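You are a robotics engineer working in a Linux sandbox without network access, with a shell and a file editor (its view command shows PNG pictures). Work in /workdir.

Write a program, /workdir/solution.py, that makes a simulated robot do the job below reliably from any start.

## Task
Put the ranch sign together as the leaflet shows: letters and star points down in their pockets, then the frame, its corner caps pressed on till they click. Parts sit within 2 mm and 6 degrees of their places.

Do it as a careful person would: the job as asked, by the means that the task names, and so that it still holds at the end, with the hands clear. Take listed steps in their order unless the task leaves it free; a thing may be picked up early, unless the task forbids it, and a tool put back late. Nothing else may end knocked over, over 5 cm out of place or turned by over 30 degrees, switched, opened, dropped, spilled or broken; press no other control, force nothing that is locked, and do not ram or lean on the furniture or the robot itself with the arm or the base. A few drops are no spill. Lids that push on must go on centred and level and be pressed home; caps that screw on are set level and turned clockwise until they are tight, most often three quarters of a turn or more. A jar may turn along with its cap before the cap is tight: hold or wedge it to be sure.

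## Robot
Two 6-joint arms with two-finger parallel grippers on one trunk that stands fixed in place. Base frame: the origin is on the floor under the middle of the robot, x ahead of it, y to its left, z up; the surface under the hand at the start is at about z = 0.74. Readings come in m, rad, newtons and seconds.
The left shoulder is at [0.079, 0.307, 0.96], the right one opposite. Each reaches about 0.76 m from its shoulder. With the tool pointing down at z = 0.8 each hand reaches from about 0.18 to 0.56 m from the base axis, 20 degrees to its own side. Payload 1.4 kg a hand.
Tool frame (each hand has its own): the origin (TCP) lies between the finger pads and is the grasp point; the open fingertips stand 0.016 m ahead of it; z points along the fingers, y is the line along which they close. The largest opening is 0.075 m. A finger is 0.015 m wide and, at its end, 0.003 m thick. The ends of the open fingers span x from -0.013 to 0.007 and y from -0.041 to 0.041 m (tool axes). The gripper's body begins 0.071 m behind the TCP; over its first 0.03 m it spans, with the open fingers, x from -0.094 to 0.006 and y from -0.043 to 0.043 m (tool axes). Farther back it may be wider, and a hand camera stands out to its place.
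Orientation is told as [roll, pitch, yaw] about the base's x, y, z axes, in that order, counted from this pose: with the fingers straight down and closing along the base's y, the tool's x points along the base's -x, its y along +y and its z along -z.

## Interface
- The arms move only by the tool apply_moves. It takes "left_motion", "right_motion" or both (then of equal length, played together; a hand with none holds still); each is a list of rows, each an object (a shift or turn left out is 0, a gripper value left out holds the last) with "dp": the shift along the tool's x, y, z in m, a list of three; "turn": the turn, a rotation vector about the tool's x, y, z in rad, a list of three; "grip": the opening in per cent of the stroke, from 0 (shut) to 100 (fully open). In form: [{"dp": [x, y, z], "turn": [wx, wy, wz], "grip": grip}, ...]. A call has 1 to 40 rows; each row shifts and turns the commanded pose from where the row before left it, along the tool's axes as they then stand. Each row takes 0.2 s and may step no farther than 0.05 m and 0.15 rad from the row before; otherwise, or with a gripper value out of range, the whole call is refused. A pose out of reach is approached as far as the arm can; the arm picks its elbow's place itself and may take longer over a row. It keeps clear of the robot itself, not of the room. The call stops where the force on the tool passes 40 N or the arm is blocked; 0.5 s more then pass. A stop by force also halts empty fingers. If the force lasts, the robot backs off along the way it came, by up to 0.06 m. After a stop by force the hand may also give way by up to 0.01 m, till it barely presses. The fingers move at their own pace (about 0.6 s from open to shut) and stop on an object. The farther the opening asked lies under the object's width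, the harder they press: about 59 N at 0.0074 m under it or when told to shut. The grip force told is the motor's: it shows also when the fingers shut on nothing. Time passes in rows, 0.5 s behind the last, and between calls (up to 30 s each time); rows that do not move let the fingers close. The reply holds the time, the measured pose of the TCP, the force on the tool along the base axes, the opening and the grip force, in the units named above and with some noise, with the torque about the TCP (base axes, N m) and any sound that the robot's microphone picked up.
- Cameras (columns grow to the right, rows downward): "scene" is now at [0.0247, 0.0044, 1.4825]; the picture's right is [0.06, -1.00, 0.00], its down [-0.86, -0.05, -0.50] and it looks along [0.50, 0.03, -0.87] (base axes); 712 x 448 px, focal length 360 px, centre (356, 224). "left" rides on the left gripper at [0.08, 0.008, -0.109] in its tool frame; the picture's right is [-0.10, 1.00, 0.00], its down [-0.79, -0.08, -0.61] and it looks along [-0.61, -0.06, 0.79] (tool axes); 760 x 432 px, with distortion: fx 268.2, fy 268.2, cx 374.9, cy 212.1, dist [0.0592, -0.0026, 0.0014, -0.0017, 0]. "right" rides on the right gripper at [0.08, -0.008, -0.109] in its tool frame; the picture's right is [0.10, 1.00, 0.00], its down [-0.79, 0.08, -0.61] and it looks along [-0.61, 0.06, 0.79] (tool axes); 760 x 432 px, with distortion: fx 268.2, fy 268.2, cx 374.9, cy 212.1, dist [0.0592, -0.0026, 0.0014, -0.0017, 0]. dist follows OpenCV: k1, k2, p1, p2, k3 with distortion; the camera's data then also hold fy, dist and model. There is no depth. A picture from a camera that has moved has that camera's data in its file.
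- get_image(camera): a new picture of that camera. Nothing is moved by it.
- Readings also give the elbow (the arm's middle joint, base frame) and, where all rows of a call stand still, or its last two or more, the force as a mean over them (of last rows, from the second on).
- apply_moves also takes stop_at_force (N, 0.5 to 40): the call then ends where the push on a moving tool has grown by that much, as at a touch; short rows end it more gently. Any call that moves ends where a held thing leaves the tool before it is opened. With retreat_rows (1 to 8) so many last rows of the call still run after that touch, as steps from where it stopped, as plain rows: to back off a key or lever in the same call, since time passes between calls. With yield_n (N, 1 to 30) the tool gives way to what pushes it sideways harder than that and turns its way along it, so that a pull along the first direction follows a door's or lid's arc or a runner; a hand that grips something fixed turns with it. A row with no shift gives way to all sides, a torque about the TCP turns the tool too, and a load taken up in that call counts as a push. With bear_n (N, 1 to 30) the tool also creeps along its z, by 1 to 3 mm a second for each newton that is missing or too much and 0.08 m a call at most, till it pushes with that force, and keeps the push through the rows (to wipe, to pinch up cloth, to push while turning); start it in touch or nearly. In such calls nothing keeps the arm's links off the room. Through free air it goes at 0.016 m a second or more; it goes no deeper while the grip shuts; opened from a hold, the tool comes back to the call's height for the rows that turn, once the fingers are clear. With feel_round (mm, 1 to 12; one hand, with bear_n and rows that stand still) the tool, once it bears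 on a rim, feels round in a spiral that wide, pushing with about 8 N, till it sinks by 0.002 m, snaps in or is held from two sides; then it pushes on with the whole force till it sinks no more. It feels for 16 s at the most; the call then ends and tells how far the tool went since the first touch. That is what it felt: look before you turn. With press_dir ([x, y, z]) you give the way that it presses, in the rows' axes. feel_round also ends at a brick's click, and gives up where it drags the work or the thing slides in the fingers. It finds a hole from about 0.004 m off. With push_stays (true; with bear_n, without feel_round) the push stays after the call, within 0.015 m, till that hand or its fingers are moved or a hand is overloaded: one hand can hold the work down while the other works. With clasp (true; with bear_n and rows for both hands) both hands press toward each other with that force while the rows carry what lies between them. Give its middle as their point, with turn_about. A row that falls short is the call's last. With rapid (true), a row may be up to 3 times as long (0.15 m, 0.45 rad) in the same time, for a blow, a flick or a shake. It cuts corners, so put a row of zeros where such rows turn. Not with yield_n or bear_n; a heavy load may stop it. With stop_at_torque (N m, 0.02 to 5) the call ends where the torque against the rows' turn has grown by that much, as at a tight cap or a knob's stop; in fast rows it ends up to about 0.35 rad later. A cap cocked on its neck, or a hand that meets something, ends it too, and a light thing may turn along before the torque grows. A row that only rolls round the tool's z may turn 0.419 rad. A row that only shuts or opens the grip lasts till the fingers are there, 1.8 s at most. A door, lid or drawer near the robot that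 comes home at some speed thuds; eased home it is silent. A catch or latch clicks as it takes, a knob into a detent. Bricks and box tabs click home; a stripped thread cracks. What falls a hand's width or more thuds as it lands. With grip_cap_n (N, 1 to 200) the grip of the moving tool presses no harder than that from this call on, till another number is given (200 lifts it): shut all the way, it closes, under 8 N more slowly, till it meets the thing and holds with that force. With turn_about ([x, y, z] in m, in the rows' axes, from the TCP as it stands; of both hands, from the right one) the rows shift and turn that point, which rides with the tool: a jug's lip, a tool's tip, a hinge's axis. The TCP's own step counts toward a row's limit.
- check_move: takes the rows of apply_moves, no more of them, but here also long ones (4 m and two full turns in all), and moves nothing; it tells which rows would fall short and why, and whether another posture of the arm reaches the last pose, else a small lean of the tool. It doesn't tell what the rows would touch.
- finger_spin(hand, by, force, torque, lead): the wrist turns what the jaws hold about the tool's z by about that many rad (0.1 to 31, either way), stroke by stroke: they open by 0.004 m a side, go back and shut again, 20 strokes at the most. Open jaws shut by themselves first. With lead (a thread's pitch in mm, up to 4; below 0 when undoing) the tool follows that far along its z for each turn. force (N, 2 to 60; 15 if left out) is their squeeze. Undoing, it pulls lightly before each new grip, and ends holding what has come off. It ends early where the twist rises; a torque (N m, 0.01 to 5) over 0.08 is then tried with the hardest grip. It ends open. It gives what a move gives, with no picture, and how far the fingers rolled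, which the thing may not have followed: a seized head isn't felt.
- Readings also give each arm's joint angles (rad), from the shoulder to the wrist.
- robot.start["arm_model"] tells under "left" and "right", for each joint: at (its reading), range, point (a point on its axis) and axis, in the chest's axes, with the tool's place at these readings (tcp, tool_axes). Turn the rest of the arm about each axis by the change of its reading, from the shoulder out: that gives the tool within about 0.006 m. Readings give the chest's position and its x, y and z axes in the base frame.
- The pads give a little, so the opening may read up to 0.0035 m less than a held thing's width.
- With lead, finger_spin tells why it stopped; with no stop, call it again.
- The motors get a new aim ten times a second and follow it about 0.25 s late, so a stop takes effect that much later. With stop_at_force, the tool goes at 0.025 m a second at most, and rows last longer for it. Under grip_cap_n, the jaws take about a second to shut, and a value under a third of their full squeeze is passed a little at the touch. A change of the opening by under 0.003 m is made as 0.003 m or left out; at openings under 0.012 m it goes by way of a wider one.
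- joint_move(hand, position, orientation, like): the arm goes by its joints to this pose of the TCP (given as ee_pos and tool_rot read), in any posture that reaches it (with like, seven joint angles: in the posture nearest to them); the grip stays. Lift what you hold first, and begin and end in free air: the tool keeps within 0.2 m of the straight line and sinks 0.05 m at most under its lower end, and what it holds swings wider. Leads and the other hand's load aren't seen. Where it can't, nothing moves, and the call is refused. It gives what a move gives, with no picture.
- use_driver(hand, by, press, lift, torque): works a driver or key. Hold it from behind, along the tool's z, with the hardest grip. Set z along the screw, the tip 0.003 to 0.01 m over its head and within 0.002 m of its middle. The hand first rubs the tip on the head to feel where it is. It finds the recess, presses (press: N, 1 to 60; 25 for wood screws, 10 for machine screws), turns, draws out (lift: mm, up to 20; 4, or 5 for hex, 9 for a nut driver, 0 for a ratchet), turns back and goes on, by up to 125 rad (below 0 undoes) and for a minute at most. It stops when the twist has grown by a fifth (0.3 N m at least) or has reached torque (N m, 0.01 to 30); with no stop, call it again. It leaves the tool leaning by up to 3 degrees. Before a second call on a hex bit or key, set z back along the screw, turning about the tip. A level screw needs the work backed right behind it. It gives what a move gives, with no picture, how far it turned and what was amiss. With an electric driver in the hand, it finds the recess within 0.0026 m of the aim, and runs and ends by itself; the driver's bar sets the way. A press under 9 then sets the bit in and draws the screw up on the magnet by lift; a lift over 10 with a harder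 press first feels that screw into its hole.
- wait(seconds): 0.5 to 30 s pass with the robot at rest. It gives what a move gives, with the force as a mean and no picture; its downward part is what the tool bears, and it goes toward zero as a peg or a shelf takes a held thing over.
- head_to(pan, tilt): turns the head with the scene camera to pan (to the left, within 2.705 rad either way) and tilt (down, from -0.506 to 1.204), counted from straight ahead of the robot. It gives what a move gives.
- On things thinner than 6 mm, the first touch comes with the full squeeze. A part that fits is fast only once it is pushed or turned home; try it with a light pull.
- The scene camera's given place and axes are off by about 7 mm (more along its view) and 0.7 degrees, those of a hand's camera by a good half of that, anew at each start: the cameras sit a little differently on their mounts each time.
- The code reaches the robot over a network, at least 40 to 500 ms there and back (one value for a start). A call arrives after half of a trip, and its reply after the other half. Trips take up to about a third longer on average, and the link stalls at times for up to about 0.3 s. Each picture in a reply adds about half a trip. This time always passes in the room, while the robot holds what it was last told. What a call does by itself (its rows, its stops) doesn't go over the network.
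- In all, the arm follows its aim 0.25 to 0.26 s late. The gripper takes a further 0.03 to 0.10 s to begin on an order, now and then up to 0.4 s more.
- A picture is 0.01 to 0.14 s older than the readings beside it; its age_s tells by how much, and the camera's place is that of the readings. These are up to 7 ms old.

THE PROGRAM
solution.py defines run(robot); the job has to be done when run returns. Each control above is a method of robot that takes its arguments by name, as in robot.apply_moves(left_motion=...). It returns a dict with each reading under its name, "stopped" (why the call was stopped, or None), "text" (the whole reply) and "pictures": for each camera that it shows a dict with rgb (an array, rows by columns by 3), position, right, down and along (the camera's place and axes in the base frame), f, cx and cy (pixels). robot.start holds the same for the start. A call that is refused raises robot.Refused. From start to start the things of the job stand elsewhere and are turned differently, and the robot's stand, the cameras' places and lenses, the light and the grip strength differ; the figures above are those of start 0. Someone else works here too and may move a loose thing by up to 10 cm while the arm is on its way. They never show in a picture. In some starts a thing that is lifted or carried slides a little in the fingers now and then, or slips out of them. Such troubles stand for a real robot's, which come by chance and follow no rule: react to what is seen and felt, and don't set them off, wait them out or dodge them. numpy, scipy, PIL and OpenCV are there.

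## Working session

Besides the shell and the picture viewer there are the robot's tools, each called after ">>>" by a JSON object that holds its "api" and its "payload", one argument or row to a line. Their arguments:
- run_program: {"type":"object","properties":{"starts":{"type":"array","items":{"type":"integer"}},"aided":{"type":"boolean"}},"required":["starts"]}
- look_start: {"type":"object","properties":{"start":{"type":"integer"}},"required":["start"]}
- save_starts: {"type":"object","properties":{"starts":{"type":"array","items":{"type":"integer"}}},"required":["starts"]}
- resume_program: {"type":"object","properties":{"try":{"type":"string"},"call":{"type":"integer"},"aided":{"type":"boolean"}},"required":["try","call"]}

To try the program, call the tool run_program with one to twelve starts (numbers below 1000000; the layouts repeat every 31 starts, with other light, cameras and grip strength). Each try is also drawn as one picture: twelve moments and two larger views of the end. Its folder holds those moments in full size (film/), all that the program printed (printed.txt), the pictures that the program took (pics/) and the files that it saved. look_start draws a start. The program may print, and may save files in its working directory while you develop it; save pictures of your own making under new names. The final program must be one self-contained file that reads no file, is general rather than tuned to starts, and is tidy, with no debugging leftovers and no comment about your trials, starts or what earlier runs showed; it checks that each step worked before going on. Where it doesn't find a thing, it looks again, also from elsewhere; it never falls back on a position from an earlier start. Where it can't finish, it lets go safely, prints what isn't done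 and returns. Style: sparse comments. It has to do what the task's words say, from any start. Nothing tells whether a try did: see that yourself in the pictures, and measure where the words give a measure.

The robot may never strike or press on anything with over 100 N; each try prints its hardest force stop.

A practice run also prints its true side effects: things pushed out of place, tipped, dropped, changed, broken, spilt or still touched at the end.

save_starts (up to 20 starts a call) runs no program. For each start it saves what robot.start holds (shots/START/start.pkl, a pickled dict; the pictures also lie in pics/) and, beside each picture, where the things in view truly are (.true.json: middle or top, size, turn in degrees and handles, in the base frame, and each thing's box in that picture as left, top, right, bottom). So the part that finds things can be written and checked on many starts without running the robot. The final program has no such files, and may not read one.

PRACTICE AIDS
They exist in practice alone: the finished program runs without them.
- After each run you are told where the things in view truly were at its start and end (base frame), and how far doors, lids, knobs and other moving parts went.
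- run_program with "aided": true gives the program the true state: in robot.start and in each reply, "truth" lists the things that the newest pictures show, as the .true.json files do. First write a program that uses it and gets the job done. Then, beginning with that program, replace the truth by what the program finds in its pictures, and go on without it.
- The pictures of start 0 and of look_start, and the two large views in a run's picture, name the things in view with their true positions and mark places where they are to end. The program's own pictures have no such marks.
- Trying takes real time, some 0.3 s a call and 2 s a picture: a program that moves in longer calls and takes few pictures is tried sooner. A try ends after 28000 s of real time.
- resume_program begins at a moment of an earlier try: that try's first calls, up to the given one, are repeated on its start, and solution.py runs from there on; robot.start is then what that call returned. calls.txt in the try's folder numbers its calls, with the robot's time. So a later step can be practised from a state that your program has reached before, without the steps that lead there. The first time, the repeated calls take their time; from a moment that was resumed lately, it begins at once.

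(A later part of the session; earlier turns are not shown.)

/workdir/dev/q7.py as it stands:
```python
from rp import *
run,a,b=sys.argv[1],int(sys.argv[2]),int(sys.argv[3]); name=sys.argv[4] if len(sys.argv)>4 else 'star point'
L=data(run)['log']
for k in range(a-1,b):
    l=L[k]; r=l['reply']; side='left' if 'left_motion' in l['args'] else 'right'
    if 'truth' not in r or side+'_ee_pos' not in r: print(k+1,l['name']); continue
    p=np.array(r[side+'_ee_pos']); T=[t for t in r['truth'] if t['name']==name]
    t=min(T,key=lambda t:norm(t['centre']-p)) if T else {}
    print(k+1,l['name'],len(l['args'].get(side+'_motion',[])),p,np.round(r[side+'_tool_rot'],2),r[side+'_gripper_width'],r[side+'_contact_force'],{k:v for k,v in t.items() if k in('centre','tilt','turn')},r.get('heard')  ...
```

```bash
cd /workdir; cat src/e_arm.py; cat dev/rp.py
```

```text
# ---------------------------------------------------------------- arms

DOWN = np.diag([-1.0, 1, -1])
UPPER, FORE, BEND, WRIST = 0.264, np.hypot(0.245, 0.06), np.arctan2(0.06, 0.245), 0.074
GRIP = np.array([0.044, 0, 0.1663])
JOINT_LOW = np.array([-1.9, -1.5, 0.0, -1.53, -1.53, -2.05])
JOINT_HIGH = np.array([1.9, 2.05, 2.75, 1.53, 1.53, 2.05])
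STROKE, CEILING = 0.075, 0.795


def tool(p, heading=0.0, lean=0.0, bank=0.0):
    return pose(rz(heading) @ rx(bank) @ ry(-lean) @ DOWN, p)


def forward(q):
    """The tool's pose seen from the shoulder, and gravity's torque on each joint."""
    a, s, e, w, v, r = q
    pitch = np.pi - s - e - w
    elbow = UPPER * np.sin(s)
    wrist = elbow + FORE * np.sin(s + e - BEND)
    hub = np.array([0.02 + wrist + WRIST * np.sin(pitch), 0,
                    UPPER * np.cos(s) + FORE * np.cos(s + e - BEND) - WRIST * np.cos(pitch)])
    link = ry(-pitch)
    R = link @ rx(v) @ DOWN @ rz(r)
    arm = R @ (0.009, 0, 0.056)
    hand, twist = hub[0] - 0.02 + arm[0], np.array([-arm[1], arm[0], 0])
    load = 9.8 * np.array([0, 0.65 * elbow + 0.55 * (elbow + wrist) + 1.3 * hand,
                           0.55 * (wrist - elbow) + 1.3 * (hand - elbow), 1.3 * (hand - wrist),
                           1.3 * twist @ link[:, 0], 1.3 * twist @ R[:, 2]])
    return pose(rz(a) @ R, rz(a) @ (hub + R @ GRIP)), load


def backward(T):
    """Joint angles for tool poses seen from the shoulder, and how much reach is left (m)."""
    R = T[..., :3, :3]
    x, y, z = np.moveaxis(T[..., :3, 3] - R @ GRIP, -1, 0)
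    a = np.arctan2(y, x)
    c, s = np.cos(a)[..., None], np.sin(a)[..., None]
    out, side = c * R[..., 0, :] + s * R[..., 1, :], c * R[..., 1, :] - s * R[..., 0, :]
    pitch = np.arctan2(out[..., 2], -R[..., 2, 2])
    x, z = np.hypot(x, y) - 0.02 - WRIST * np.sin(pitch), z + WRIST * np.cos(pitch)
    fold = np.arccos(np.clip((x * x + z * z - UPPER ** 2 - FORE ** 2) / (2 * UPPER * FORE), -1, 1))
    lift = np.arctan2(x, z) - np.arctan2(FORE * np.sin(fold), UPPER + FORE * np.cos(fold))
    q = [a, lift, fold + BEND, np.pi - pitch - lift - fold - BEND, np.arcsin(side[..., 2].clip(-1, 1)),
         np.arctan2(side[..., 0], side[..., 1])]
    return np.stack(q, -1), UPPER + FORE - np.hypot(x, z)


class Trouble(Exception):
    """A step that went wrong."""


class Link:
    """The robot and its newest readings."""

    def __init__(self, robot):
        self.robot, self.now, self.clicked = robot, robot.start, False

    def call(self, name, **args):
        try:
            self.now = getattr(self.robot, name)(**args)
        except self.robot.Refused as refusal:
            raise Trouble(refusal) from None
        self.clicked |= any(word in str(self.now.get("heard")) for word in ("snap", "click"))
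        return self.now

    def picture(self, camera):
        return View(self.robot.get_image(camera=camera)["pictures"][camera])


class Body:
    """Where an arm truly is, given its joint readings: a Kalman filter fed by the hand's camera.

    The state holds joint offsets, joint flex, the shoulder's place, the lens's place on the hand,
    a remainder that holds only near the present posture, and the place of the part to be taken.
    """

    FLEX = np.array([0, 0.0005, 0.001, 0.008, 0.008, 0.008])
    REST = spread(0.7, 0.7, 0.7, 0.2, 0.2, 0.2)
    NOISE = spread(0.12, 0.12, 0.12, 0.04, 0.04, 0.04)

    def __init__(self, sign):
        self.shoulder, self.lens = np.array([0.06, 0.3 * sign, 0.96]), lens_place(sign)
        self.z = np.r_[np.zeros(6), self.FLEX, np.zeros(18)]
        self.P = np.diag(np.r_[np.full(6, 0.03), 0.7 * self.FLEX + 1e-6, 0.012, 0.012, 0.001,
                               spread(2.3, 2.3, 4.5, 0.25, 0.25, 0.25), self.REST, np.ones(3)] ** 2)
        self.q, self.spot = np.zeros(6), np.eye(4)

    def hand(self, q, z=None):
        z = self.z if z is None else z
        T = forward(q + z[:6] + z[6:12] * forward(q)[1])[0]
        T[:3, 3] += self.shoulder + z[12:15]
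        return T @ to_pose(z[21:27])

    def mount(self, z=None):
        return self.lens @ to_pose((self.z if z is None else z)[15:21])

    def camera(self, z=None):
        return self.hand(self.q, z) @ self.mount(z)

    def mark(self, T, sigma):
        self.spot, self.z[27:], self.P[27:], self.P[:, 27:] = T, 0, 0, 0
        self.P[27:, 27:] = np.diag(sigma[[0, 1, 5]] ** 2)

    def marked(self, z=None):
        x, y, yaw = (self.z if z is None else z)[27:]
        return self.spot @ flat(x, y, 0, yaw)

    def rough(self, T):
        """Readings and spare reach for any number of true tool poses."""
        q, slack = backward(shift(*-(self.shoulder + self.z[12:15])) @ T @ inv(to_pose(self.z[21:27])))
        q = q - self.z[:6]
        return q, np.minimum(slack, (UPPER + FORE) * (1 - np.cos((q[..., 2] - BEND) / 2)))

    def readings(self, T):
        q = aim = self.rough(T)[0]
        for _ in range(2):
            q = aim - self.z[6:12] * forward(q)[1]
        return q

    def arrive(self, q):
        keep = np.exp(-norm(q - self.q) / 0.8)
        fade = np.r_[np.ones(21), np.full(6, keep), np.ones(3)]
        self.q, self.z, self.P = q, self.z * fade, self.P * np.outer(fade, fade)
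        self.P[21:27, 21:27] += np.diag((1 - keep ** 2) * self.REST ** 2 + self.NOISE ** 2)

    def slopes(self, seen):
        """How the pose that seen(state) gives changes with the state."""
        back = inv(seen(self.z))
        return np.array([to_vec(back @ seen(self.z + d)) for d in 1e-5 * np.eye(len(self.z))]).T / 1e-5

    def doubt(self, seen):
        J = self.slopes(seen)
        return J @ self.P @ J.T

    def learn(self, seen, found, noise):
        before = self.z
        for _ in range(3):
            J = self.slopes(seen)
            gain = self.P @ J.T @ np.linalg.inv(J @ self.P @ J.T + noise)
            miss = to_vec(inv(seen(self.z)) @ found)
            self.z = before + gain @ (miss + J @ (self.z - before))
            if norm(miss) < 0.01:
                break
        self.P = self.P - gain @ J @ self.P
        self.P = (self.P + self.P.T) / 2


class Arm:
    """Moves one arm between true poses. The motors' aim leads each joint by its friction and its load."""

    FRICTION = np.array([4.3, 3, 1.5, 3, 5.5, 5.5]) * 0.001
    DRAG = np.array([0, 1.42, 1.35, 4.7, 0, 0]) * 0.001
    SAG = np.array([0, -0.2, -0.55, -1.2, 0, 0]) * 0.001
    STIFFNESS = np.array([80.0, 80, 80, 10, 10, 10])

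    def __init__(self, link, side):
        self.link, self.side, self.sign = link, side, 1 if side == "left" else -1
        self.body, self.held, self.grasp, self.taken = Body(self.sign), None, None, None
        self.take_readings()
        self.rest()

    def rest(self):
        self.aim = self.goal = self.body.q
        self.told, self.play, self.load, self.trim = forward(self.aim)[0], np.zeros(6), np.zeros(6), (0, 0)

    def reading(self, name):
        return self.link.now[self.side + "_" + name]

    def take_readings(self):
        R = Rotation.from_euler("xyz", self.reading("tool_rot")).as_matrix() @ DOWN
        self.body.arrive(backward(pose(R, self.reading("ee_pos") - self.body.shoulder))[0])
        self.width = self.reading("gripper_width")

    @property
    def at(self):
        return self.body.hand(self.body.q)

    def picture(self):
        view = self.link.picture(self.side)
        self.body.arrive(backward(shift(*-self.body.shoulder) @ view.told @ inv(self.body.lens))[0])
        return view

    def send(self, aims, opening=None, **options):
        """Plays joint aims, a row each."""
        rows = []
        for aim in aims:
            A, B = self.told, forward(aim)[0]
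            step = to_vec(inv(A) @ B)
            n = int(max(norm(step[:3]) / 0.049, norm(step[3:]) / 0.148)) + 1
            for k in range(1, n + 1):
                step = to_vec(inv(self.told) @ between(A, B, k / n)).round(4)
                rows.append({"dp": step[:3].tolist(), "turn": step[3:].tolist()})
                self.told = self.told @ to_pose(step)
            self.aim = aim
        if opening is not None:
            rows[0]["grip"] = float(np.clip(100 * opening / STROKE, 0, 100))
        for k in range(0, len(rows), 40):
            stopped = self.link.call("apply_moves", **{self.side + "_motion": rows[k:k + 40]}, **options)["stopped"]
            self.take_readings()
            if stopped:
                self.rest()
                raise Trouble(stopped)

    def follow(self, path, loads=None, opening=None, trim=(0, 0), **options):
        """Goes through these joint readings, with these torques to spare for what the hand pushes on."""
        aims = []
        for q, load in zip(path, np.zeros((len(path), 6)) if loads is None else loads):
            self.play, self.goal, self.load = np.clip(self.play + (q - self.goal) / 0.001, -1, 1), q, load
            weight = forward(q)[1]
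            friction = self.FRICTION + self.DRAG * np.abs(weight - load) + trim[1]
            aims.append(q + trim[0] + self.SAG * weight + self.play * friction + load / self.STIFFNESS)
        self.trim = trim
        self.send(aims + aims[-1:], opening, **options)
        keep_rest(self, len(path))  #DEV

    def line(self, A, B, pace):
        """Readings along a straight line, slowing toward its end."""
        w = to_vec(inv(A) @ B)
        n = int(np.ceil(max(norm(w[:3]) / pace, norm(w[3:]) / 0.13, 1e-6)))
        parts = list(np.arange(1, n + 1) / n)
        if norm(w[:3]) > 0.008:
            parts[-1:] = [1 - 0.35 / n, 1]
        return [self.body.readings(between(A, B, s)) for s in parts]

    def go(self, T, pace=0.015, **options):
        self.follow(self.line(self.at, T, pace), **options)

    def settle(self, T):
        """Comes down to T once more, allowing for where the joints came to rest; load and friction share the blame."""
        miss, self.goal = 0.7 * (self.goal - self.body.q), self.body.q
        friction = np.clip(miss / 2, -0.006, 0.006)
        path = [self.body.readings(shift(z=z) @ T) for z in (0.006, 0.007, 0.004, 0.0015, 0)]
        self.follow(path, trim=(self.trim[0] + miss - friction, self.trim[1] + friction * self.play))

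    def land(self, T, point):
        """Brings this point of the tool to where it is at the pose T, and tells how far off it stays."""
        for k in range(4):
            miss = apply(self.at, point) - apply(T, point)
            note('miss', (miss * 1e3).round(1), end=' ')  #DEV
            if k == 3 or norm(miss) < 0.0024 + 0.0005 * k:
                return norm(miss)
            if miss[2] > 0.005:
                above = shift(z=miss[2] + 0.004) @ T
                self.go(above)
                self.settle(above)
                self.go(T, trim=self.trim)
            else:
                self.settle(T)

    def work(self, steps, **options):
        """Plays steps of (rows, the tool's pose, a force to push with, the point of the tool that pushes)."""
        path, loads, last, before = [], [], self.body.hand(self.goal), self.load
        for rows, T, force, point in steps:
            q = self.body.readings(T)
            moves = np.array([apply(self.body.hand(q + d), point) for d in 1e-5 * np.eye(6)])
            load = (moves - apply(self.body.hand(q), point)) @ force / 1e-5
            for s in np.arange(1, rows + 1) / rows:
                path.append(self.body.readings(between(last, T, s)))
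                loads.append(before + s * (load - before))
            last, before = T, load
        self.follow(path, loads, **options)

    def jump(self, T):
        """Goes by the robot's own joint move, which also sets its commanded pose anew."""
        aim = self.body.readings(T)
        told = forward(aim)[0]
        self.link.call("joint_move", hand=self.side, position=(told[:3, 3] + self.body.shoulder).tolist(),
                       orientation=Rotation.from_matrix(told[:3, :3] @ DOWN).as_euler("xyz").tolist())
        self.take_readings()
        self.rest()
        self.aim, self.goal, self.told = aim, aim, told

    def grip(self, opening, force=200):
        """Works the jaws, with most of the lead taken off the joints so that they don't creep."""
        if np.abs(self.play).max() > 0.5:
            self.play = 0.35 * self.play
            self.follow([self.goal], trim=self.trim)
        self.send([self.aim], opening, grip_cap_n=force)

    def travel(self, T, blocks, opening=None):
        """Rises, swings over by the joints and round what stands tall, and comes down at T."""
        body, here = self.body, self.at
        points = HAND_POINTS + HAND_OPENS * max(self.width, opening or 0)
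        if self.held:
            points = np.vstack([points, apply(self.grasp, self.held.shape.V)])

        def lifted(A):
            return shift(z=max(0.0, CEILING - apply(A, points)[:, 2].min())) @ A

        def swing(stops):
            poses = [stops[0]]
            for A, B in zip(stops, stops[1:]):
                a, b = body.readings(A), body.readings(B)
                n = int(np.ceil(max(norm(A[:3, 3] - B[:3, 3]) / 0.04, np.abs(b - a).max() / 0.12,
                                    norm(to_vec(inv(A) @ B)[3:]) / 0.13, 1)))
                poses += [lifted(body.hand(a + (b - a) * s)) for s in np.arange(1, n + 1) / n]
            X = np.array([apply(A, points) for A in poses])
            gaps = np.min([block.gap(X).min(1) for block in blocks if block.top > CEILING], 0)
            steps = np.arange(len(poses))
            wanted = np.minimum(np.minimum(gaps[0] + 0.004 * steps, gaps[-1] + 0.004 * steps[::-1]), 0.025)
            return 1000 * max((wanted - gaps).max() - 0.002, 0), poses

        start, end, rng = lifted(here), lifted(T), np.random.default_rng(0)
        tight, poses = swing([start, end])
        a, b = body.readings(start), body.readings(end)
        for k in range(80):
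            if not tight and (k == 0 or k > 20):
                break
            via = body.hand(a + (b - a) * np.repeat(rng.random(2), 3))
            via = lifted(shift(*rng.uniform((-0.15, -0.1, 0), (0.08, 0.1, 0.06))) @ via)
            if np.isfinite(strain(self, via)):
                tight, poses = min((tight, poses), swing([start, via, end]), key=lambda way: 3 * way[0] + len(way[1]))
        if k: note('(via', k, round(tight, 1), ')', end=' ')  #DEV
        path = self.line(here, start, 0.025) if start[2, 3] > here[2, 3] + MM else []
        path += [body.readings(A) for A in poses[1:-1] + [between(poses[-2], end, 0.65), end]]
        if end[2, 3] > T[2, 3] + MM:
            path += self.line(end, T, 0.02)
        self.follow(path, None, opening)
        off = to_vec(inv(T) @ self.at)
        if norm(off[:3]) > 0.008 or norm(off[3:]) > 0.03:
            note('(resync', mmdeg(inv(T) @ self.at), ')')  #DEV
            self.jump(T)
from common import *
KN={k.name:k for k in KINDS}; KN.update(enumerate(KINDS+TUMBLED))
_c={}
def data(run):
    if run not in _c: _c[run]=pickle.load(open(f'/workdir/runs/{run}/log.pkl','rb'))
    return _c[run]
def pic(run,n):
    l=data(run)['log'][n-1]; (c,p),=l['reply']['pictures'].items(); p=dict(p)
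    k=sum(l['name']=='get_image' for l in data(run)['log'][:n-1])
    f=sorted((f for f in glob.glob(f'/workdir/runs/{run}/pics/*.png') if '/000_' not in f),key=lambda f:int(f.split('/')[-1].split('_')[0]))[k]; assert f.endswith(c+'.png')
    p['rgb']=cv2.imread(f)[...,::-1]; return p
class FA:
    at=Arm.at
def sight(run,n):
    s=[s for s in data(run)['sights'] if s['n']==n][0]
    b=Bench(s['board'])
    for name,T,place in s['parts']: p=Part(KN[name],T); p.place=place; b.parts.append(p)
    a=FA(); a.side=s['side']; a.sign=1 if a.side=='left' else -1; a.body=Body(a.sign); a.body.z,a.body.P,a.body.q,a.body.spot=s['z'].copy(),s['P'].copy(),s['q'],s['spot']
    a.width,a.grasp,a.taken=s['width'],s['grasp'],s['taken']; a.held=None if s['held'] is None else b.parts[s['held']]
    v=View(pic(run,n)); a.picture=lambda:v
    return Sight(b,a)
def show(S,scale=1,roi=None): return overlay(S.view,[r[:2] for r in S.expected(S.body.camera())],scale,roi)
if __name__=='__main__':
    t=[]; opt=dict(n=2,scale=.85,roi=None,board=True,hand=True,raw=False); opt.update(eval('dict(%s)'%(sys.argv[2] if len(sys.argv)>2 else '')))
    for run,idx in eval(sys.argv[1]):
        for n in idx:
            S=sight(run,n)
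            if opt['board']: S.board()
            if opt['hand'] and S.arm.held: S.in_hand()
            if opt['raw']: t.append(label(overlay(S.view,[],opt['scale'],opt['roi']),f'{run} {n}'))
            t.append(label(show(S,opt['scale'],opt['roi']),f'{run} {n}'))
    save('a',montage(t,opt['n']))
```

```bash
cd /workdir; cat src/a_geom.py src/c_parts.py; grep -c "" runs/029_*/out.txt; grep "FAIL\|TROUBLE\|LOOSE\|RULED\|STOP\|SLID\|TAMP\|SKEW" runs/029_*/out.txt | cut -c1-260
```

```text
from collections import Counter
from contextlib import suppress
from itertools import product

import numpy as np
import cv2
from scipy.ndimage import gaussian_filter1d, maximum_filter1d
from scipy.spatial.transform import Rotation

cv2.setNumThreads(1)
MM = 0.001
DEG = np.pi / 180


# ---------------------------------------------------------------- poses

def rx(a):
    c, s = np.cos(a), np.sin(a)
    return np.array([[1, 0, 0], [0, c, -s], [0, s, c]])


def ry(a):
    c, s = np.cos(a), np.sin(a)
    return np.array([[c, 0, s], [0, 1, 0], [-s, 0, c]])


def rz(a):
    c, s = np.cos(a), np.sin(a)
    return np.array([[c, -s, 0], [s, c, 0], [0, 0, 1]])


def pose(R=None, p=(0, 0, 0)):
    T = np.eye(4)
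    if R is not None:
        T[:3, :3] = R
    T[:3, 3] = p
    return T


def shift(x=0.0, y=0.0, z=0.0):
    return pose(None, (x, y, z))


def flat(x, y, z, yaw):
    return pose(rz(yaw), (x, y, z))


def inv(T):
    return pose(T[:3, :3].T, -T[:3, :3].T @ T[:3, 3])


def apply(T, X):
    return np.asarray(X) @ T[:3, :3].T + T[:3, 3]


def to_pose(v):
    return pose(cv2.Rodrigues(np.array(v[3:], float))[0], v[:3])


def to_vec(T):
    return np.r_[T[:3, 3], Rotation.from_matrix(T[:3, :3]).as_rotvec()]


def tidy(T):
    u, _, v = np.linalg.svd(T[:3, :3])
    return pose(u @ v, T[:3, 3])


def between(A, B, part):
    return A @ to_pose(part * to_vec(inv(A) @ B))


def yaw_of(T):
    return np.arctan2(T[1, 0] - T[0, 1], T[0, 0] + T[1, 1])


def tilt_of(T):
    return np.arccos(np.clip(T[2, 2], -1, 1))


def wrap(a, period=2 * np.pi):
    return (a + period / 2) % period - period / 2


def norm(v):
    return float(np.linalg.norm(v))


def spread(x, y, z, tilt_x, tilt_y, yaw):
    """A pose's uncertainty, given in mm and degrees."""
    return np.array([x * MM, y * MM, z * MM, tilt_x * DEG, tilt_y * DEG, yaw * DEG])


def carried(sigma, T):
    """The covariance of a pose T that rides on a frame with this uncertainty."""
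    A = np.kron(np.eye(2), T[:3, :3].T)
    A[:3, 3:] = T[:3, :3].T @ np.cross(np.eye(3), T[:3, 3]).T
    return A * sigma ** 2 @ A.T


# ---------------------------------------------------------------- the kit (mm; x right and y up on the sign)

TABLE_Z, FACE_Z = 0.74, 0.7575
POCKET, PIN_TOP = 4.4, 24.5
PINS = box(149, 103)
LETTERS = {
    "R": ([(-20, -26), (-9, -26), (-9, -6), (-2, -6), (7.5, -26), (20, -26), (10, -4.2), (18, 2), (18, 19),
           (11, 26), (-20, 26)], [[(-9, 4.6), (7.2, 4.6), (7.2, 15.8), (-9, 15.8)]]),
    "A": ([(-21, -26), (-9.7, -26), (-7, -16), (7, -16), (9.7, -26), (21, -26), (7, 26), (-7, 26)],
          [[(-4.7, -6.4), (4.7, -6.4), (0.8, 9), (-0.8, 9)]]),
    "N": ([(-20, -26), (-9, -26), (-9, 2), (-7, 2), (8, -26), (20, -26), (20, 26), (9, 26), (9, -2), (7, -2),
           (-8, 26), (-20, 26)], []),
    "C": ([(-20, -18), (-12, -26), (12, -26), (20, -18), (20, -8), (9, -8), (9, -15), (-9, -15), (-9, 15),
           (9, 15), (9, 8), (20, 8), (20, 18), (12, 26), (-12, 26), (-20, 18)], []),
    "H": ([(-20, -26), (-9, -26), (-9, -5.5), (9, -5.5), (9, -26), (20, -26), (20, 26), (9, 26), (9, 5.5),
           (-9, 5.5), (-9, 26), (-20, 26)], []),
}
KITE = np.array([(0, -23.25), (10.85, -8.1), (1.05, 23.5), (-1.05, 23.5), (-10.85, -8.1)])
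KITE_POCKET = np.array([(0, -23.6), (11.13, -8.05), (0, 27.1), (-11.13, -8.05)])
WOOD, WOOD_SIDE, BORE, IRON = (235, 175, 100), (130, 85, 40), (70, 40, 20), (50, 48, 46)


def grown(outline, by):
    P = np.array(outline, float)
    n = (np.roll(P, -1, 0) - P)[:, ::-1] * (1, -1)
    n /= np.linalg.norm(n, axis=1, keepdims=True)
    m = np.roll(n, 1, 0)
    return P + by * (n + m) / (1 + (n * m).sum(1, keepdims=True))


def letter_shape(name, foot):
    return Shape().prism(LETTERS[name][0], foot, 18, (235, 220, 185), (125, 95, 55), 0, LETTERS[name][1])


def star_shape(foot):
    s = Shape()
    low, high, apex = s.ring(KITE, foot), s.ring(KITE, 17.5), s.ring([(0, -8.2)], 22.8)[0]
    s.band(low, high, (120, 30, 25), 0)
    for k in range(len(KITE)):
        s.face([[high[k - 1], high[k], apex]], (190, 55, 45), 1)
    return s


def rail_shape(half, lap_on_top):
    s, holes = Shape(), [circle(4.4, x) for x in (11 - half, half - 11)]
    for z, layer in ((0, 0), (8, 2)):
        if (z > 0) == lap_on_top:
            s.prism(box(half, 11), z, z + 8, WOOD, WOOD_SIDE, layer, holes, None, BORE)
        else:
            s.prism(box(half - 22.3, 11), z, z + 8, WOOD, WOOD_SIDE, layer)
    return s


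class Kind:
    """A sort of part. Its frame lies in the middle of its underside; period is its symmetry about z."""

    def __init__(self, name, shape, outline, height, period, places=(), sunk=None):
        self.name, self.shape, self.period, self.whole = name, shape.done(), period, self
        self.sunk = sunk.done() if sunk else self.shape
        self.outline, self.height = np.array(outline, float) * MM, height * MM
        self.radius = np.linalg.norm(self.outline, axis=1).max()
        self.places = [flat(x * MM, y * MM, z * MM, yaw) for x, y, z, yaw in places]
        moments = cv2.moments(np.float32(outline))
        self.hub = np.array([moments["m10"], moments["m01"], 0]) / moments["m00"] * MM


def hull(points):
    return points[cv2.convexHull(np.float32(points), returnPoints=False)[:, 0]]


def tumbled(kind, down, onward, pinch, period=2 * np.pi):
    """The part lying with the side down underneath. Rolled over toward its -x, it gets to lie on the side onward."""
    z = -np.array(down) / norm(down)
    y = np.cross(onward, z) / norm(np.cross(onward, z))
    R, shape = np.array([np.cross(y, z), y, z]), Shape()
    V = kind.shape.V @ R.T
    origin = np.r_[(V.min(0) + V.max(0))[:2] / 2, V[:, 2].min()]
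    shape.V, shape.faces = V - origin, list(kind.shape.faces)
    shape.face([list(np.flatnonzero(kind.shape.V[:, 2] == 0)[::-1])], shape.faces[0][1], 0)
    lie = Kind(kind.name, shape, hull(shape.V[:, :2] / MM), shape.V[:, 2].max() / MM, period)
    lie.whole, lie.pinch = kind, (R @ pinch - origin / MM)[1]
    return lie


LETTER_KINDS = [Kind(name, letter_shape(name, 0), LETTERS[name][0], 18, 2 * np.pi / (1 + (name in "NH")),
                     [(51 * (k - 2), -53.62, -POCKET, 0)], letter_shape(name, POCKET))
                for k, name in enumerate(LETTERS)]
STAR = Kind("star point", star_shape(0), KITE, 23, 2 * np.pi,
            [(-27.8 * np.sin(a), 30.3 + 27.8 * np.cos(a), -POCKET, a) for a in np.arange(5) * 72 * DEG],
            star_shape(POCKET))
SHORT = Kind("short rail", rail_shape(114, False), box(114, 11), 16, np.pi,
             [(x, 0, 0, np.pi / 2) for x in (149, -149)])
LONG = Kind("long rail", rail_shape(160, True), box(160, 11), 16, np.pi, [(0, y, 0, 0) for y in (103, -103)])
CAP = Kind("cap", Shape().lathe([(9.9, 0), (9.9, 11.7), (8.6, 13.7), (5.2, 15.5), (0.5, 16)], IRON, IRON),
           circle(10), 16, 0, [(x, y, 16, 0) for x, y in PINS])
KINDS = LETTER_KINDS + [STAR, SHORT, LONG, CAP]
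RAILS = (SHORT, LONG)
TUMBLED = [tumbled(CAP, (1, 0, 0), (0, 0, -1), (0, 0, 8)), tumbled(CAP, (0, 0, 1), (1, 0, 0), (0, 0, 8), 0)]
TUMBLED += [tumbled(STAR, down, onward, (0, y, 20)) for s in (-1, 1) for down, onward, y in (
    ((0.955 * s, 0.296, 0), (0, 0, -1), -16), ((0.434 * s, 0.134, 0.891), (0.955 * s, 0.296, 0), -8.2))]


def board_shape():
    pockets = [grown(LETTERS[k.name][0], 0.27) + k.places[0][:2, 3] / MM for k in LETTER_KINDS]
    pockets += [KITE_POCKET @ T[:2, :2].T + T[:2, 3] / MM for T in STAR.places]
    s = Shape().prism(box(178.9, 132.8), -17.5, -8.4, (205, 150, 90), (120, 80, 40))
    s.face([s.ring(box(140, 95), -POCKET)], (160, 100, 55), 2)
    return s.prism(box(160, 114.2), -8.4, 0, (105, 72, 52), (40, 22, 12), 3, pockets, -POCKET).done()


def pin_shape(foot):
    return Shape().lathe([(4, foot), (4, PIN_TOP - 1), (3, PIN_TOP)], (130, 100, 55), (235, 195, 135)).done()


BOARD, PIN = board_shape(), {foot: pin_shape(foot) for foot in (0, 8, 16)}

# The left gripper's outlines as its camera sees them (tool axes, mm), each with the way it goes as the jaws open.
PALM = [(0, [(-0.1, -39.7, -70.7), (0.5, 42.9, -70.8), (-0.5, 42.9, -79.7), (-14.3, 52.2, -83.5),
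             (-13.9, 53.2, -120), (-13.8, -47.8, -120), (-17.8, -47.1, -74.1), (2.4, -35.4, -75.6)]),
        (1, [(5.7, -35, -64.8), (7.9, -32.2, -64.5), (5.9, 23.9, -63.1), (4.1, 25.3, -69.1), (-23.5, 25.5, -69),
             (-18.2, -35.6, -70.2), (7.3, -34.9, -69.6)])]
FINGERS = [(-1, [(6, -0.2, 15.6), (6.2, -2.8, 15.5), (6.6, -7.4, -12.1), (6.9, -24.7, -54.2), (7, -24.6, -62.3),
                 (-44.3, -24.6, -62.4), (-46.7, 5.2, -62.5), (-52.3, -1.9, -40.8), (-17.5, -0.2, 1.6),
                 (-4.5, 0, 15.5)]),
           (1, [(6.2, 0.1, 14.9), (-4.4, 0.1, 15.3), (-17.6, 0.1, 0.9), (-45.1, 1.9, -30.6), (-40.6, -2.4, -61.8),
                (4, 25.4, -69.2), (6.2, 23.7, -49.7), (6.7, 7.5, -12.2), (6.3, 2.7, 15.7)])]


def gripper_shape(outlines, sign, width):
    s = Shape()
    for way, line in outlines:
        P = (np.array(line) * MM + (0, way * width / 2, 0)) * (1, sign, 1)
        facing = np.cross(P, np.roll(P, -1, 0)).sum(0) @ (lens_place(sign)[:3, 3] - P.mean(0)) > 0
        s.face([s.points(P)[::1 if facing else -1]], (52, 50, 48), 0)
    return s.done()


def lens_place(sign):
    axes = [(-0.0979 * sign, 0.9952, 0), (-0.7862, -0.0774 * sign, -0.6131), (-0.6101, -0.06 * sign, 0.7901)]
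    return tidy(pose(np.array(axes).T, (0.0803, 0.0079 * sign, -0.1088)))
runs/029_start100/out.txt:36
runs/029_start104/out.txt:26
runs/029_start112/out.txt:29
runs/029_start119/out.txt:25
runs/029_start122/out.txt:25
runs/029_start93/out.txt:25
runs/029_start98/out.txt:29
runs/029_start99/out.txt:28
runs/029_start100/out.txt:TROUBLE the part isn't where it was
runs/029_start100/out.txt:249 long rail left lean 28 SKEW 17 to 0 (resync [ 3.8 -5.2 7. 0.8 0. -0.5] )
runs/029_start93/out.txt:  try 1 (via 21 0 ) #88 b0.78/1278 d3.8 h0.63|0.74 SLID [-3.6 -0.3 0.5 -0.1 6.2 0.2]  [-0. 0. 0. 0. 0. 0.] (-6.1 -3.8 -2.1) (-3.9 0.9 -2.3) S(2.9 0.7 -8.4) (1.4 1.7 -17.6) (1.5 1.5 -13.5) (-1.7 2.6 -14.6) end [-1.9 3.6 -1.9 3.3 1.5 0.1
runs/029_start98/out.txt:TROUBLE the fingers didn't close on the part
runs/029_start98/out.txt:  try 3 (via 21 0 ) #108 b0.63/1144 d2.7 h0.31|0.38 SLID [-7.5 -0.3 4.4 0.2 0.2 0.5]  [ 0. -0. -0. 0. 0. 0.] (-6.0 -1.5 -1.1) S(2.9 0.2 -1.6) (2.7 0.3 -2.6) (-1.9 1.6 -4.2) S(3.2 2.1 -11.6) (2.5 2.1 -12.8) (1.3 2.1 -10.9) (-1.1 2.3 -16
```

```bash
cd /workdir/dev; python rp.py "[('029_start100',[113,129,131,133,135,137])]" "n=2,scale=.95"; python q7.py 029_start100 106 131 'long frame rail'
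```

```text
106 get_image
107 apply_moves 5 [0.5597 0.6469 0.7694] [ 0.38 -0.46 -0.96] 0.0367 [-1.2, 0.0, 2.2] {'centre': [0.646, 0.563, 0.748], 'tilt': 0} 
108 get_image
109 apply_moves 2 [0.5598 0.6467 0.77  ] [ 0.38 -0.46 -0.95] 0.0367 [1.7, 1.6, 2.3] {'centre': [0.646, 0.563, 0.748], 'tilt': 0} 
110 apply_moves 1 [0.5597 0.647  0.7701] [ 0.38 -0.47 -0.95] 0.0237 [-3.4, -0.7, 1.1] {'centre': [0.647, 0.564, 0.749], 'tilt': 4} 
111 apply_moves 1 [0.5611 0.6474 0.7713] [ 0.39 -0.47 -0.96] 0.0212 [0.2, 0.7, 2.2] {'centre': [0.649, 0.564, 0.751], 'tilt': 15} 
112 apply_moves 19 [0.6306 0.2207 0.814 ] [ 0.32 -0.61 -1.74] 0.0212 [-0.1, 0.4, -0.4] {'centre': [0.632, 0.105, 0.81], 'tilt': 13} 
113 get_image
114 apply_moves 6 [0.6354 0.2168 0.8025] [ 0.33 -0.6  -1.74] 0.0212 [0.4, 0.6, 0.5] {'centre': [0.638, 0.101, 0.795], 'tilt': 13} 
115 apply_moves 9 [0.6357 0.2126 0.8035] [ 0.33 -0.61 -1.75] 0.0212 [-1.3, 0.4, 2.6] {'centre': [0.639, 0.097, 0.797], 'tilt': 13} 
116 apply_moves 8 [0.6359 0.2063 0.801 ] [ 0.33 -0.61 -1.74] 0.0211 [-0.1, 2.5, 4.7] {'centre': [0.641, 0.092, 0.788], 'tilt': 13} 
117 apply_moves 14 [0.6376 0.2069 0.8006] [ 0.32 -0.57 -1.74] 0.0212 [-1.3, 2.2, 4.6] {'centre': [0.642, 0.092, 0.788], 'tilt': 12} 
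118 apply_moves 9 [0.6372 0.2144 0.8031] [ 0.32 -0.61 -1.74] 0.0212 [-1.3, -0.7, 2.0] {'centre': [0.64, 0.095, 0.793], 'tilt': 13} 
119 apply_moves 8 [0.6368 0.2063 0.8001] [ 0.32 -0.61 -1.73] 0.0211 [-0.9, 2.6, 2.8] {'centre': [0.643, 0.092, 0.784], 'tilt': 12} 
120 apply_moves 14 [0.6388 0.2066 0.8004] [ 0.31 -0.57 -1.73] 0.0211 [-0.7, 2.1, 2.7] {'centre': [0.644, 0.092, 0.784], 'tilt': 13} 
121 apply_moves 9 [0.6334 0.2125 0.8008] [ 0.32 -0.6  -1.74] 0.0211 [-1.4, -1.0, 1.3] {'centre': [0.636, 0.094, 0.788], 'tilt': 13} 
122 apply_moves 8 [0.6332 0.2078 0.7989] [ 0.32 -0.61 -1.74] 0.0211 [-0.7, 1.9, 4.8] {'centre': [0.639, 0.093, 0.784], 'tilt': 13} 
123 apply_moves 14 [0.634  0.2067 0.7989] [ 0.31 -0.57 -1.73] 0.0211 [-2.9, 1.7, 4.6] {'centre': [0.639, 0.092, 0.784], 'tilt': 13} 
124 apply_moves 25 [0.6387 0.2056 0.8022] [ 0.31 -0.45 -1.73] 0.0211 [4.0, 1.0, 3.6] {'centre': [0.639, 0.092, 0.784], 'tilt': 14} 
125 apply_moves 30 [0.6385 0.2085 0.8028] [ 0.31 -0.47 -1.73] 0.0211 [3.0, -0.8, 1.6] {'centre': [0.638, 0.092, 0.785], 'tilt': 14} 
126 apply_moves 2 [0.6383 0.2081 0.8027] [ 0.31 -0.47 -1.73] 0.0211 [-0.6, -0.2, 1.5] {'centre': [0.639, 0.092, 0.785], 'tilt': 14} 
127 apply_moves 1 [0.6389 0.2073 0.803 ] [ 0.32 -0.47 -1.73] 0.0261 [-0.7, -0.1, 0.3] {'centre': [0.638, 0.092, 0.783], 'tilt': 0} 
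128 apply_moves 6 [0.641  0.208  0.8494] [ 0.33 -0.47 -1.73] 0.0261 [-0.2, 0.1, -0.7] {'centre': [0.638, 0.092, 0.783], 'tilt': 0} 
129 get_image
130 apply_moves 15 [0.5934 0.236  0.8243] [-0.01 -0.38 -0.13] 0.0747 [6.9, -0.5, -0.7] {'centre': [0.638, 0.092, 0.783], 'tilt': 0} 
131 get_image
```

View /workdir/view/a.png

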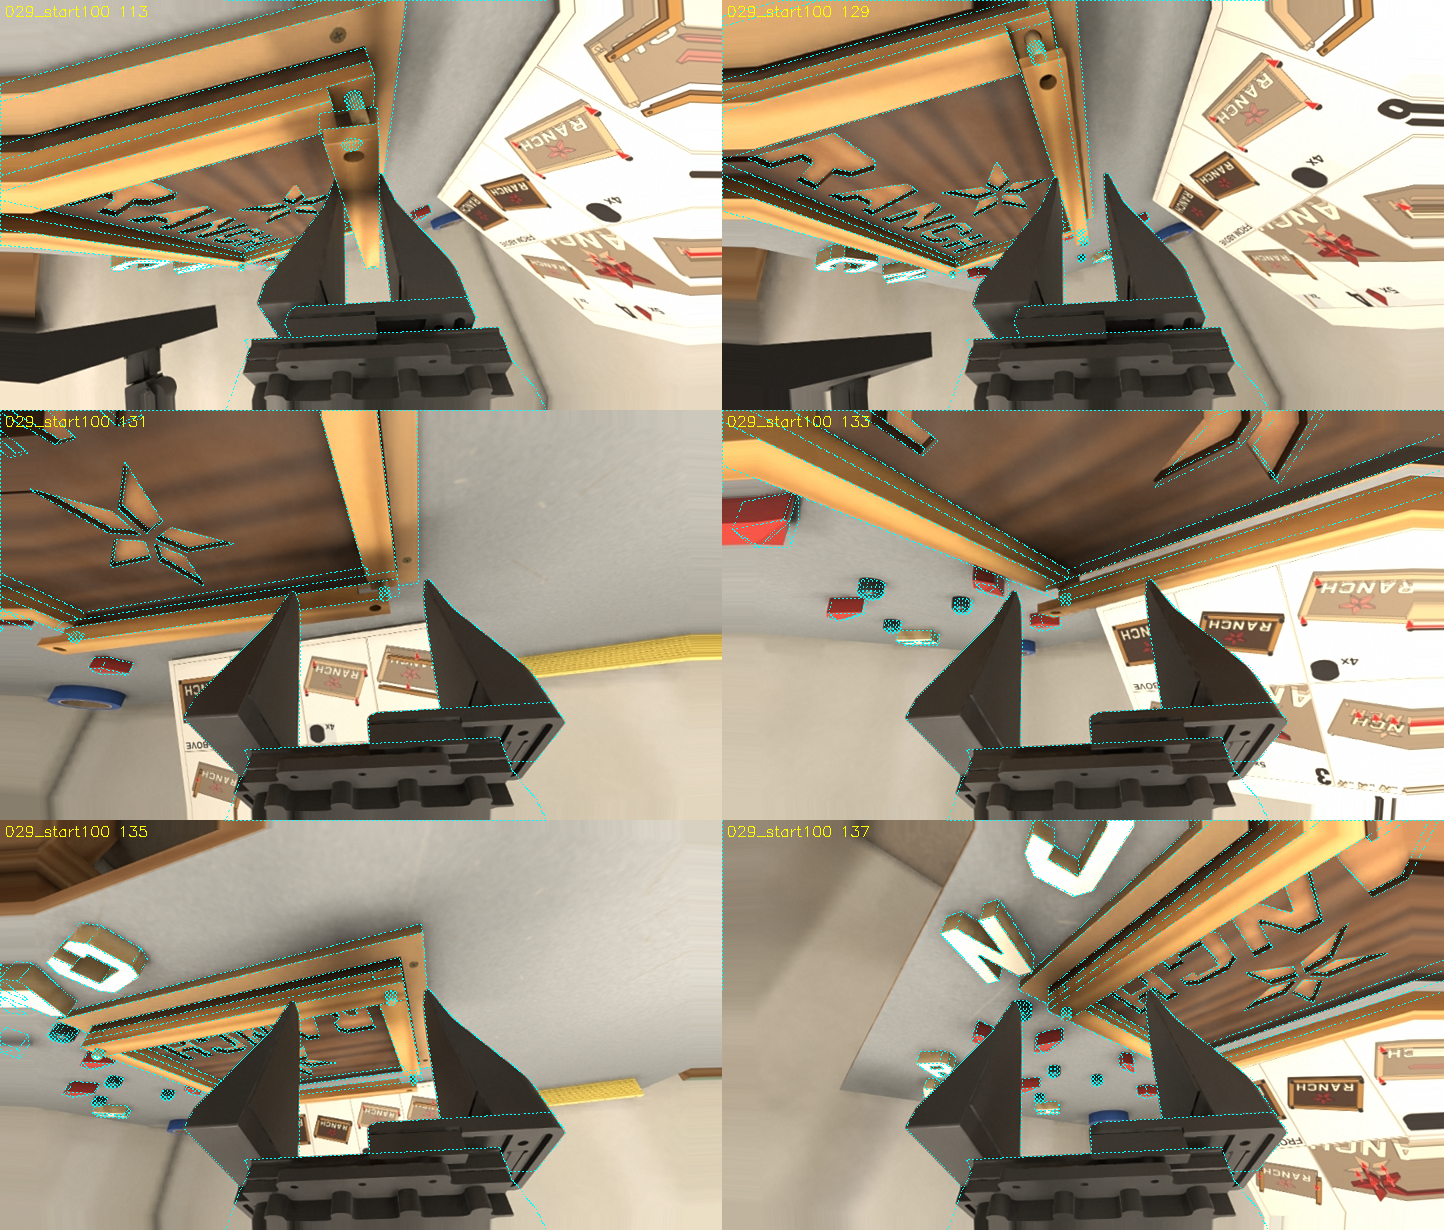

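```bash
cd /workdir/dev; cat common.py | head -60; python rp.py "[('029_start100',[106,108,113])]" "n=2,scale=2.6,roi=(250,40,520,290),raw=True"
```

```text
import os
os.environ['OMP_NUM_THREADS']=os.environ['OPENBLAS_NUM_THREADS']='1'
import glob,pickle,time,json,sys
def note(*a,**k): pass
def keep_sight(s): pass
def keep_rest(*a): pass
def mmdeg(T): return (to_vec(T)/spread(1,1,1,1,1,1)).round(1)
for _f in sorted(glob.glob('/workdir/src/*.py')): exec(compile(open(_f).read(),_f,'exec'))
np.set_printoptions(suppress=True,precision=4,linewidth=200)
def save(n,im): cv2.imwrite('/workdir/view/'+n+'.png',np.ascontiguousarray(np.clip(im,0,255).astype('u1')[...,::-1]) if im.ndim==3 else im)
def pics(run):
    L=pickle.load(open(f'/workdir/runs/{run}/log.pkl','rb')); out={}
    for i,l in enumerate(L):
        if l['name']=='get_image':
            c=l['args']['camera']; p=dict(l['reply']['pictures'][c]); p.update(cam=c,tag=l.get('tag'),state=l['state'],cmd=l.get('cmd')); out[i]=p
    return out
def overlay(v,items,scale=2,roi=None,col=(0,255,255)):
    ids,_,_=v.paint(items)
    x0,y0,x1,y1=roi or (0,0,v.w,v.h)
    U,V=np.meshgrid((np.arange(int((x1-x0)*scale))+.5)/scale-.5+x0,(np.arange(int((y1-y0)*scale))+.5)/scale-.5+y0)
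    im=v.read(np.stack([U,V],-1),v.rgb)
    k=ids[np.round((V+.5)*FINE-.5).astype(int).clip(0,ids.shape[0]-1),np.round((U+.5)*FINE-.5).astype(int).clip(0,ids.shape[1]-1)]
    e=(k!=np.roll(k,1,0))|(k!=np.roll(k,1,1)); e&=((np.arange(e.shape[0])[:,None]//2+np.arange(e.shape[1])//2)%2==0)
    im[e]=col; return im
def montage(t,n):
    t=list(t)
    while len(t)%n: t.append(t[0]*0)
    return np.vstack([np.hstack(t[j:j+n]) for j in range(0,len(t),n)])
def label(im,s): return cv2.putText(np.ascontiguousarray(np.clip(im,0,255).astype('u1')),str(s),(4,16),0,.5,(255,255,0),1)
_COL=[(230,25,75),(60,180,75),(0,130,200),(245,130,48),(145,30,180),(70,200,200),(240,50,230),(128,128,0),(0,0,0),(128,0,0),(0,0,128),(128,128,128)]
def plot(sets,title='',xl=None,yl=None,size=(430,330),line=False):
    im=np.full((size[1],size[0],3),255,'u1'); X=np.concatenate([np.ravel(s[0]) for s in sets]); Y=np.concatenate([np.ravel(s[1]) for s in sets])
    xl=xl or (X.min(),X.max()+1e-9); yl=yl or (Y.min(),Y.max()+1e-9)
    f=lambda x,y:(int(30+(x-xl[0])/(xl[1]-xl[0])*(size[0]-40)),int(size[1]-18-(y-yl[0])/(yl[1]-yl[0])*(size[1]-38)))
    def ticks(a,b):
        st=10**np.floor(np.log10((b-a)/3)); st*=[k for k in (1,2,5,10) if (b-a)/(st*k)<9][0]; return np.arange(np.ceil(a/st),b/st+1e-9)*st
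    for x in ticks(*xl): cv2.line(im,f(x,yl[0]),f(x,yl[1]),(220,220,220)); cv2.putText(im,'%g'%round(x,6),(f(x,0)[0]-8,size[1]-4),0,.35,(0,0,0))
    for y in ticks(*yl): cv2.line(im,f(xl[0],y),f(xl[1],y),(220,220,220)); cv2.putText(im,'%g'%round(y,6),(1,f(0,y)[1]+3),0,.35,(0,0,0))
    for k,s in enumerate(sets):
        P=[f(x,y) for x,y in zip(s[0],s[1])]
        for p in P: cv2.circle(im,p,2,_COL[k%12],-1)
        if line: cv2.polylines(im,[np.array(P)],False,_COL[k%12])
    cv2.putText(im,title,(34,13),0,.45,(0,0,0)); return im
```

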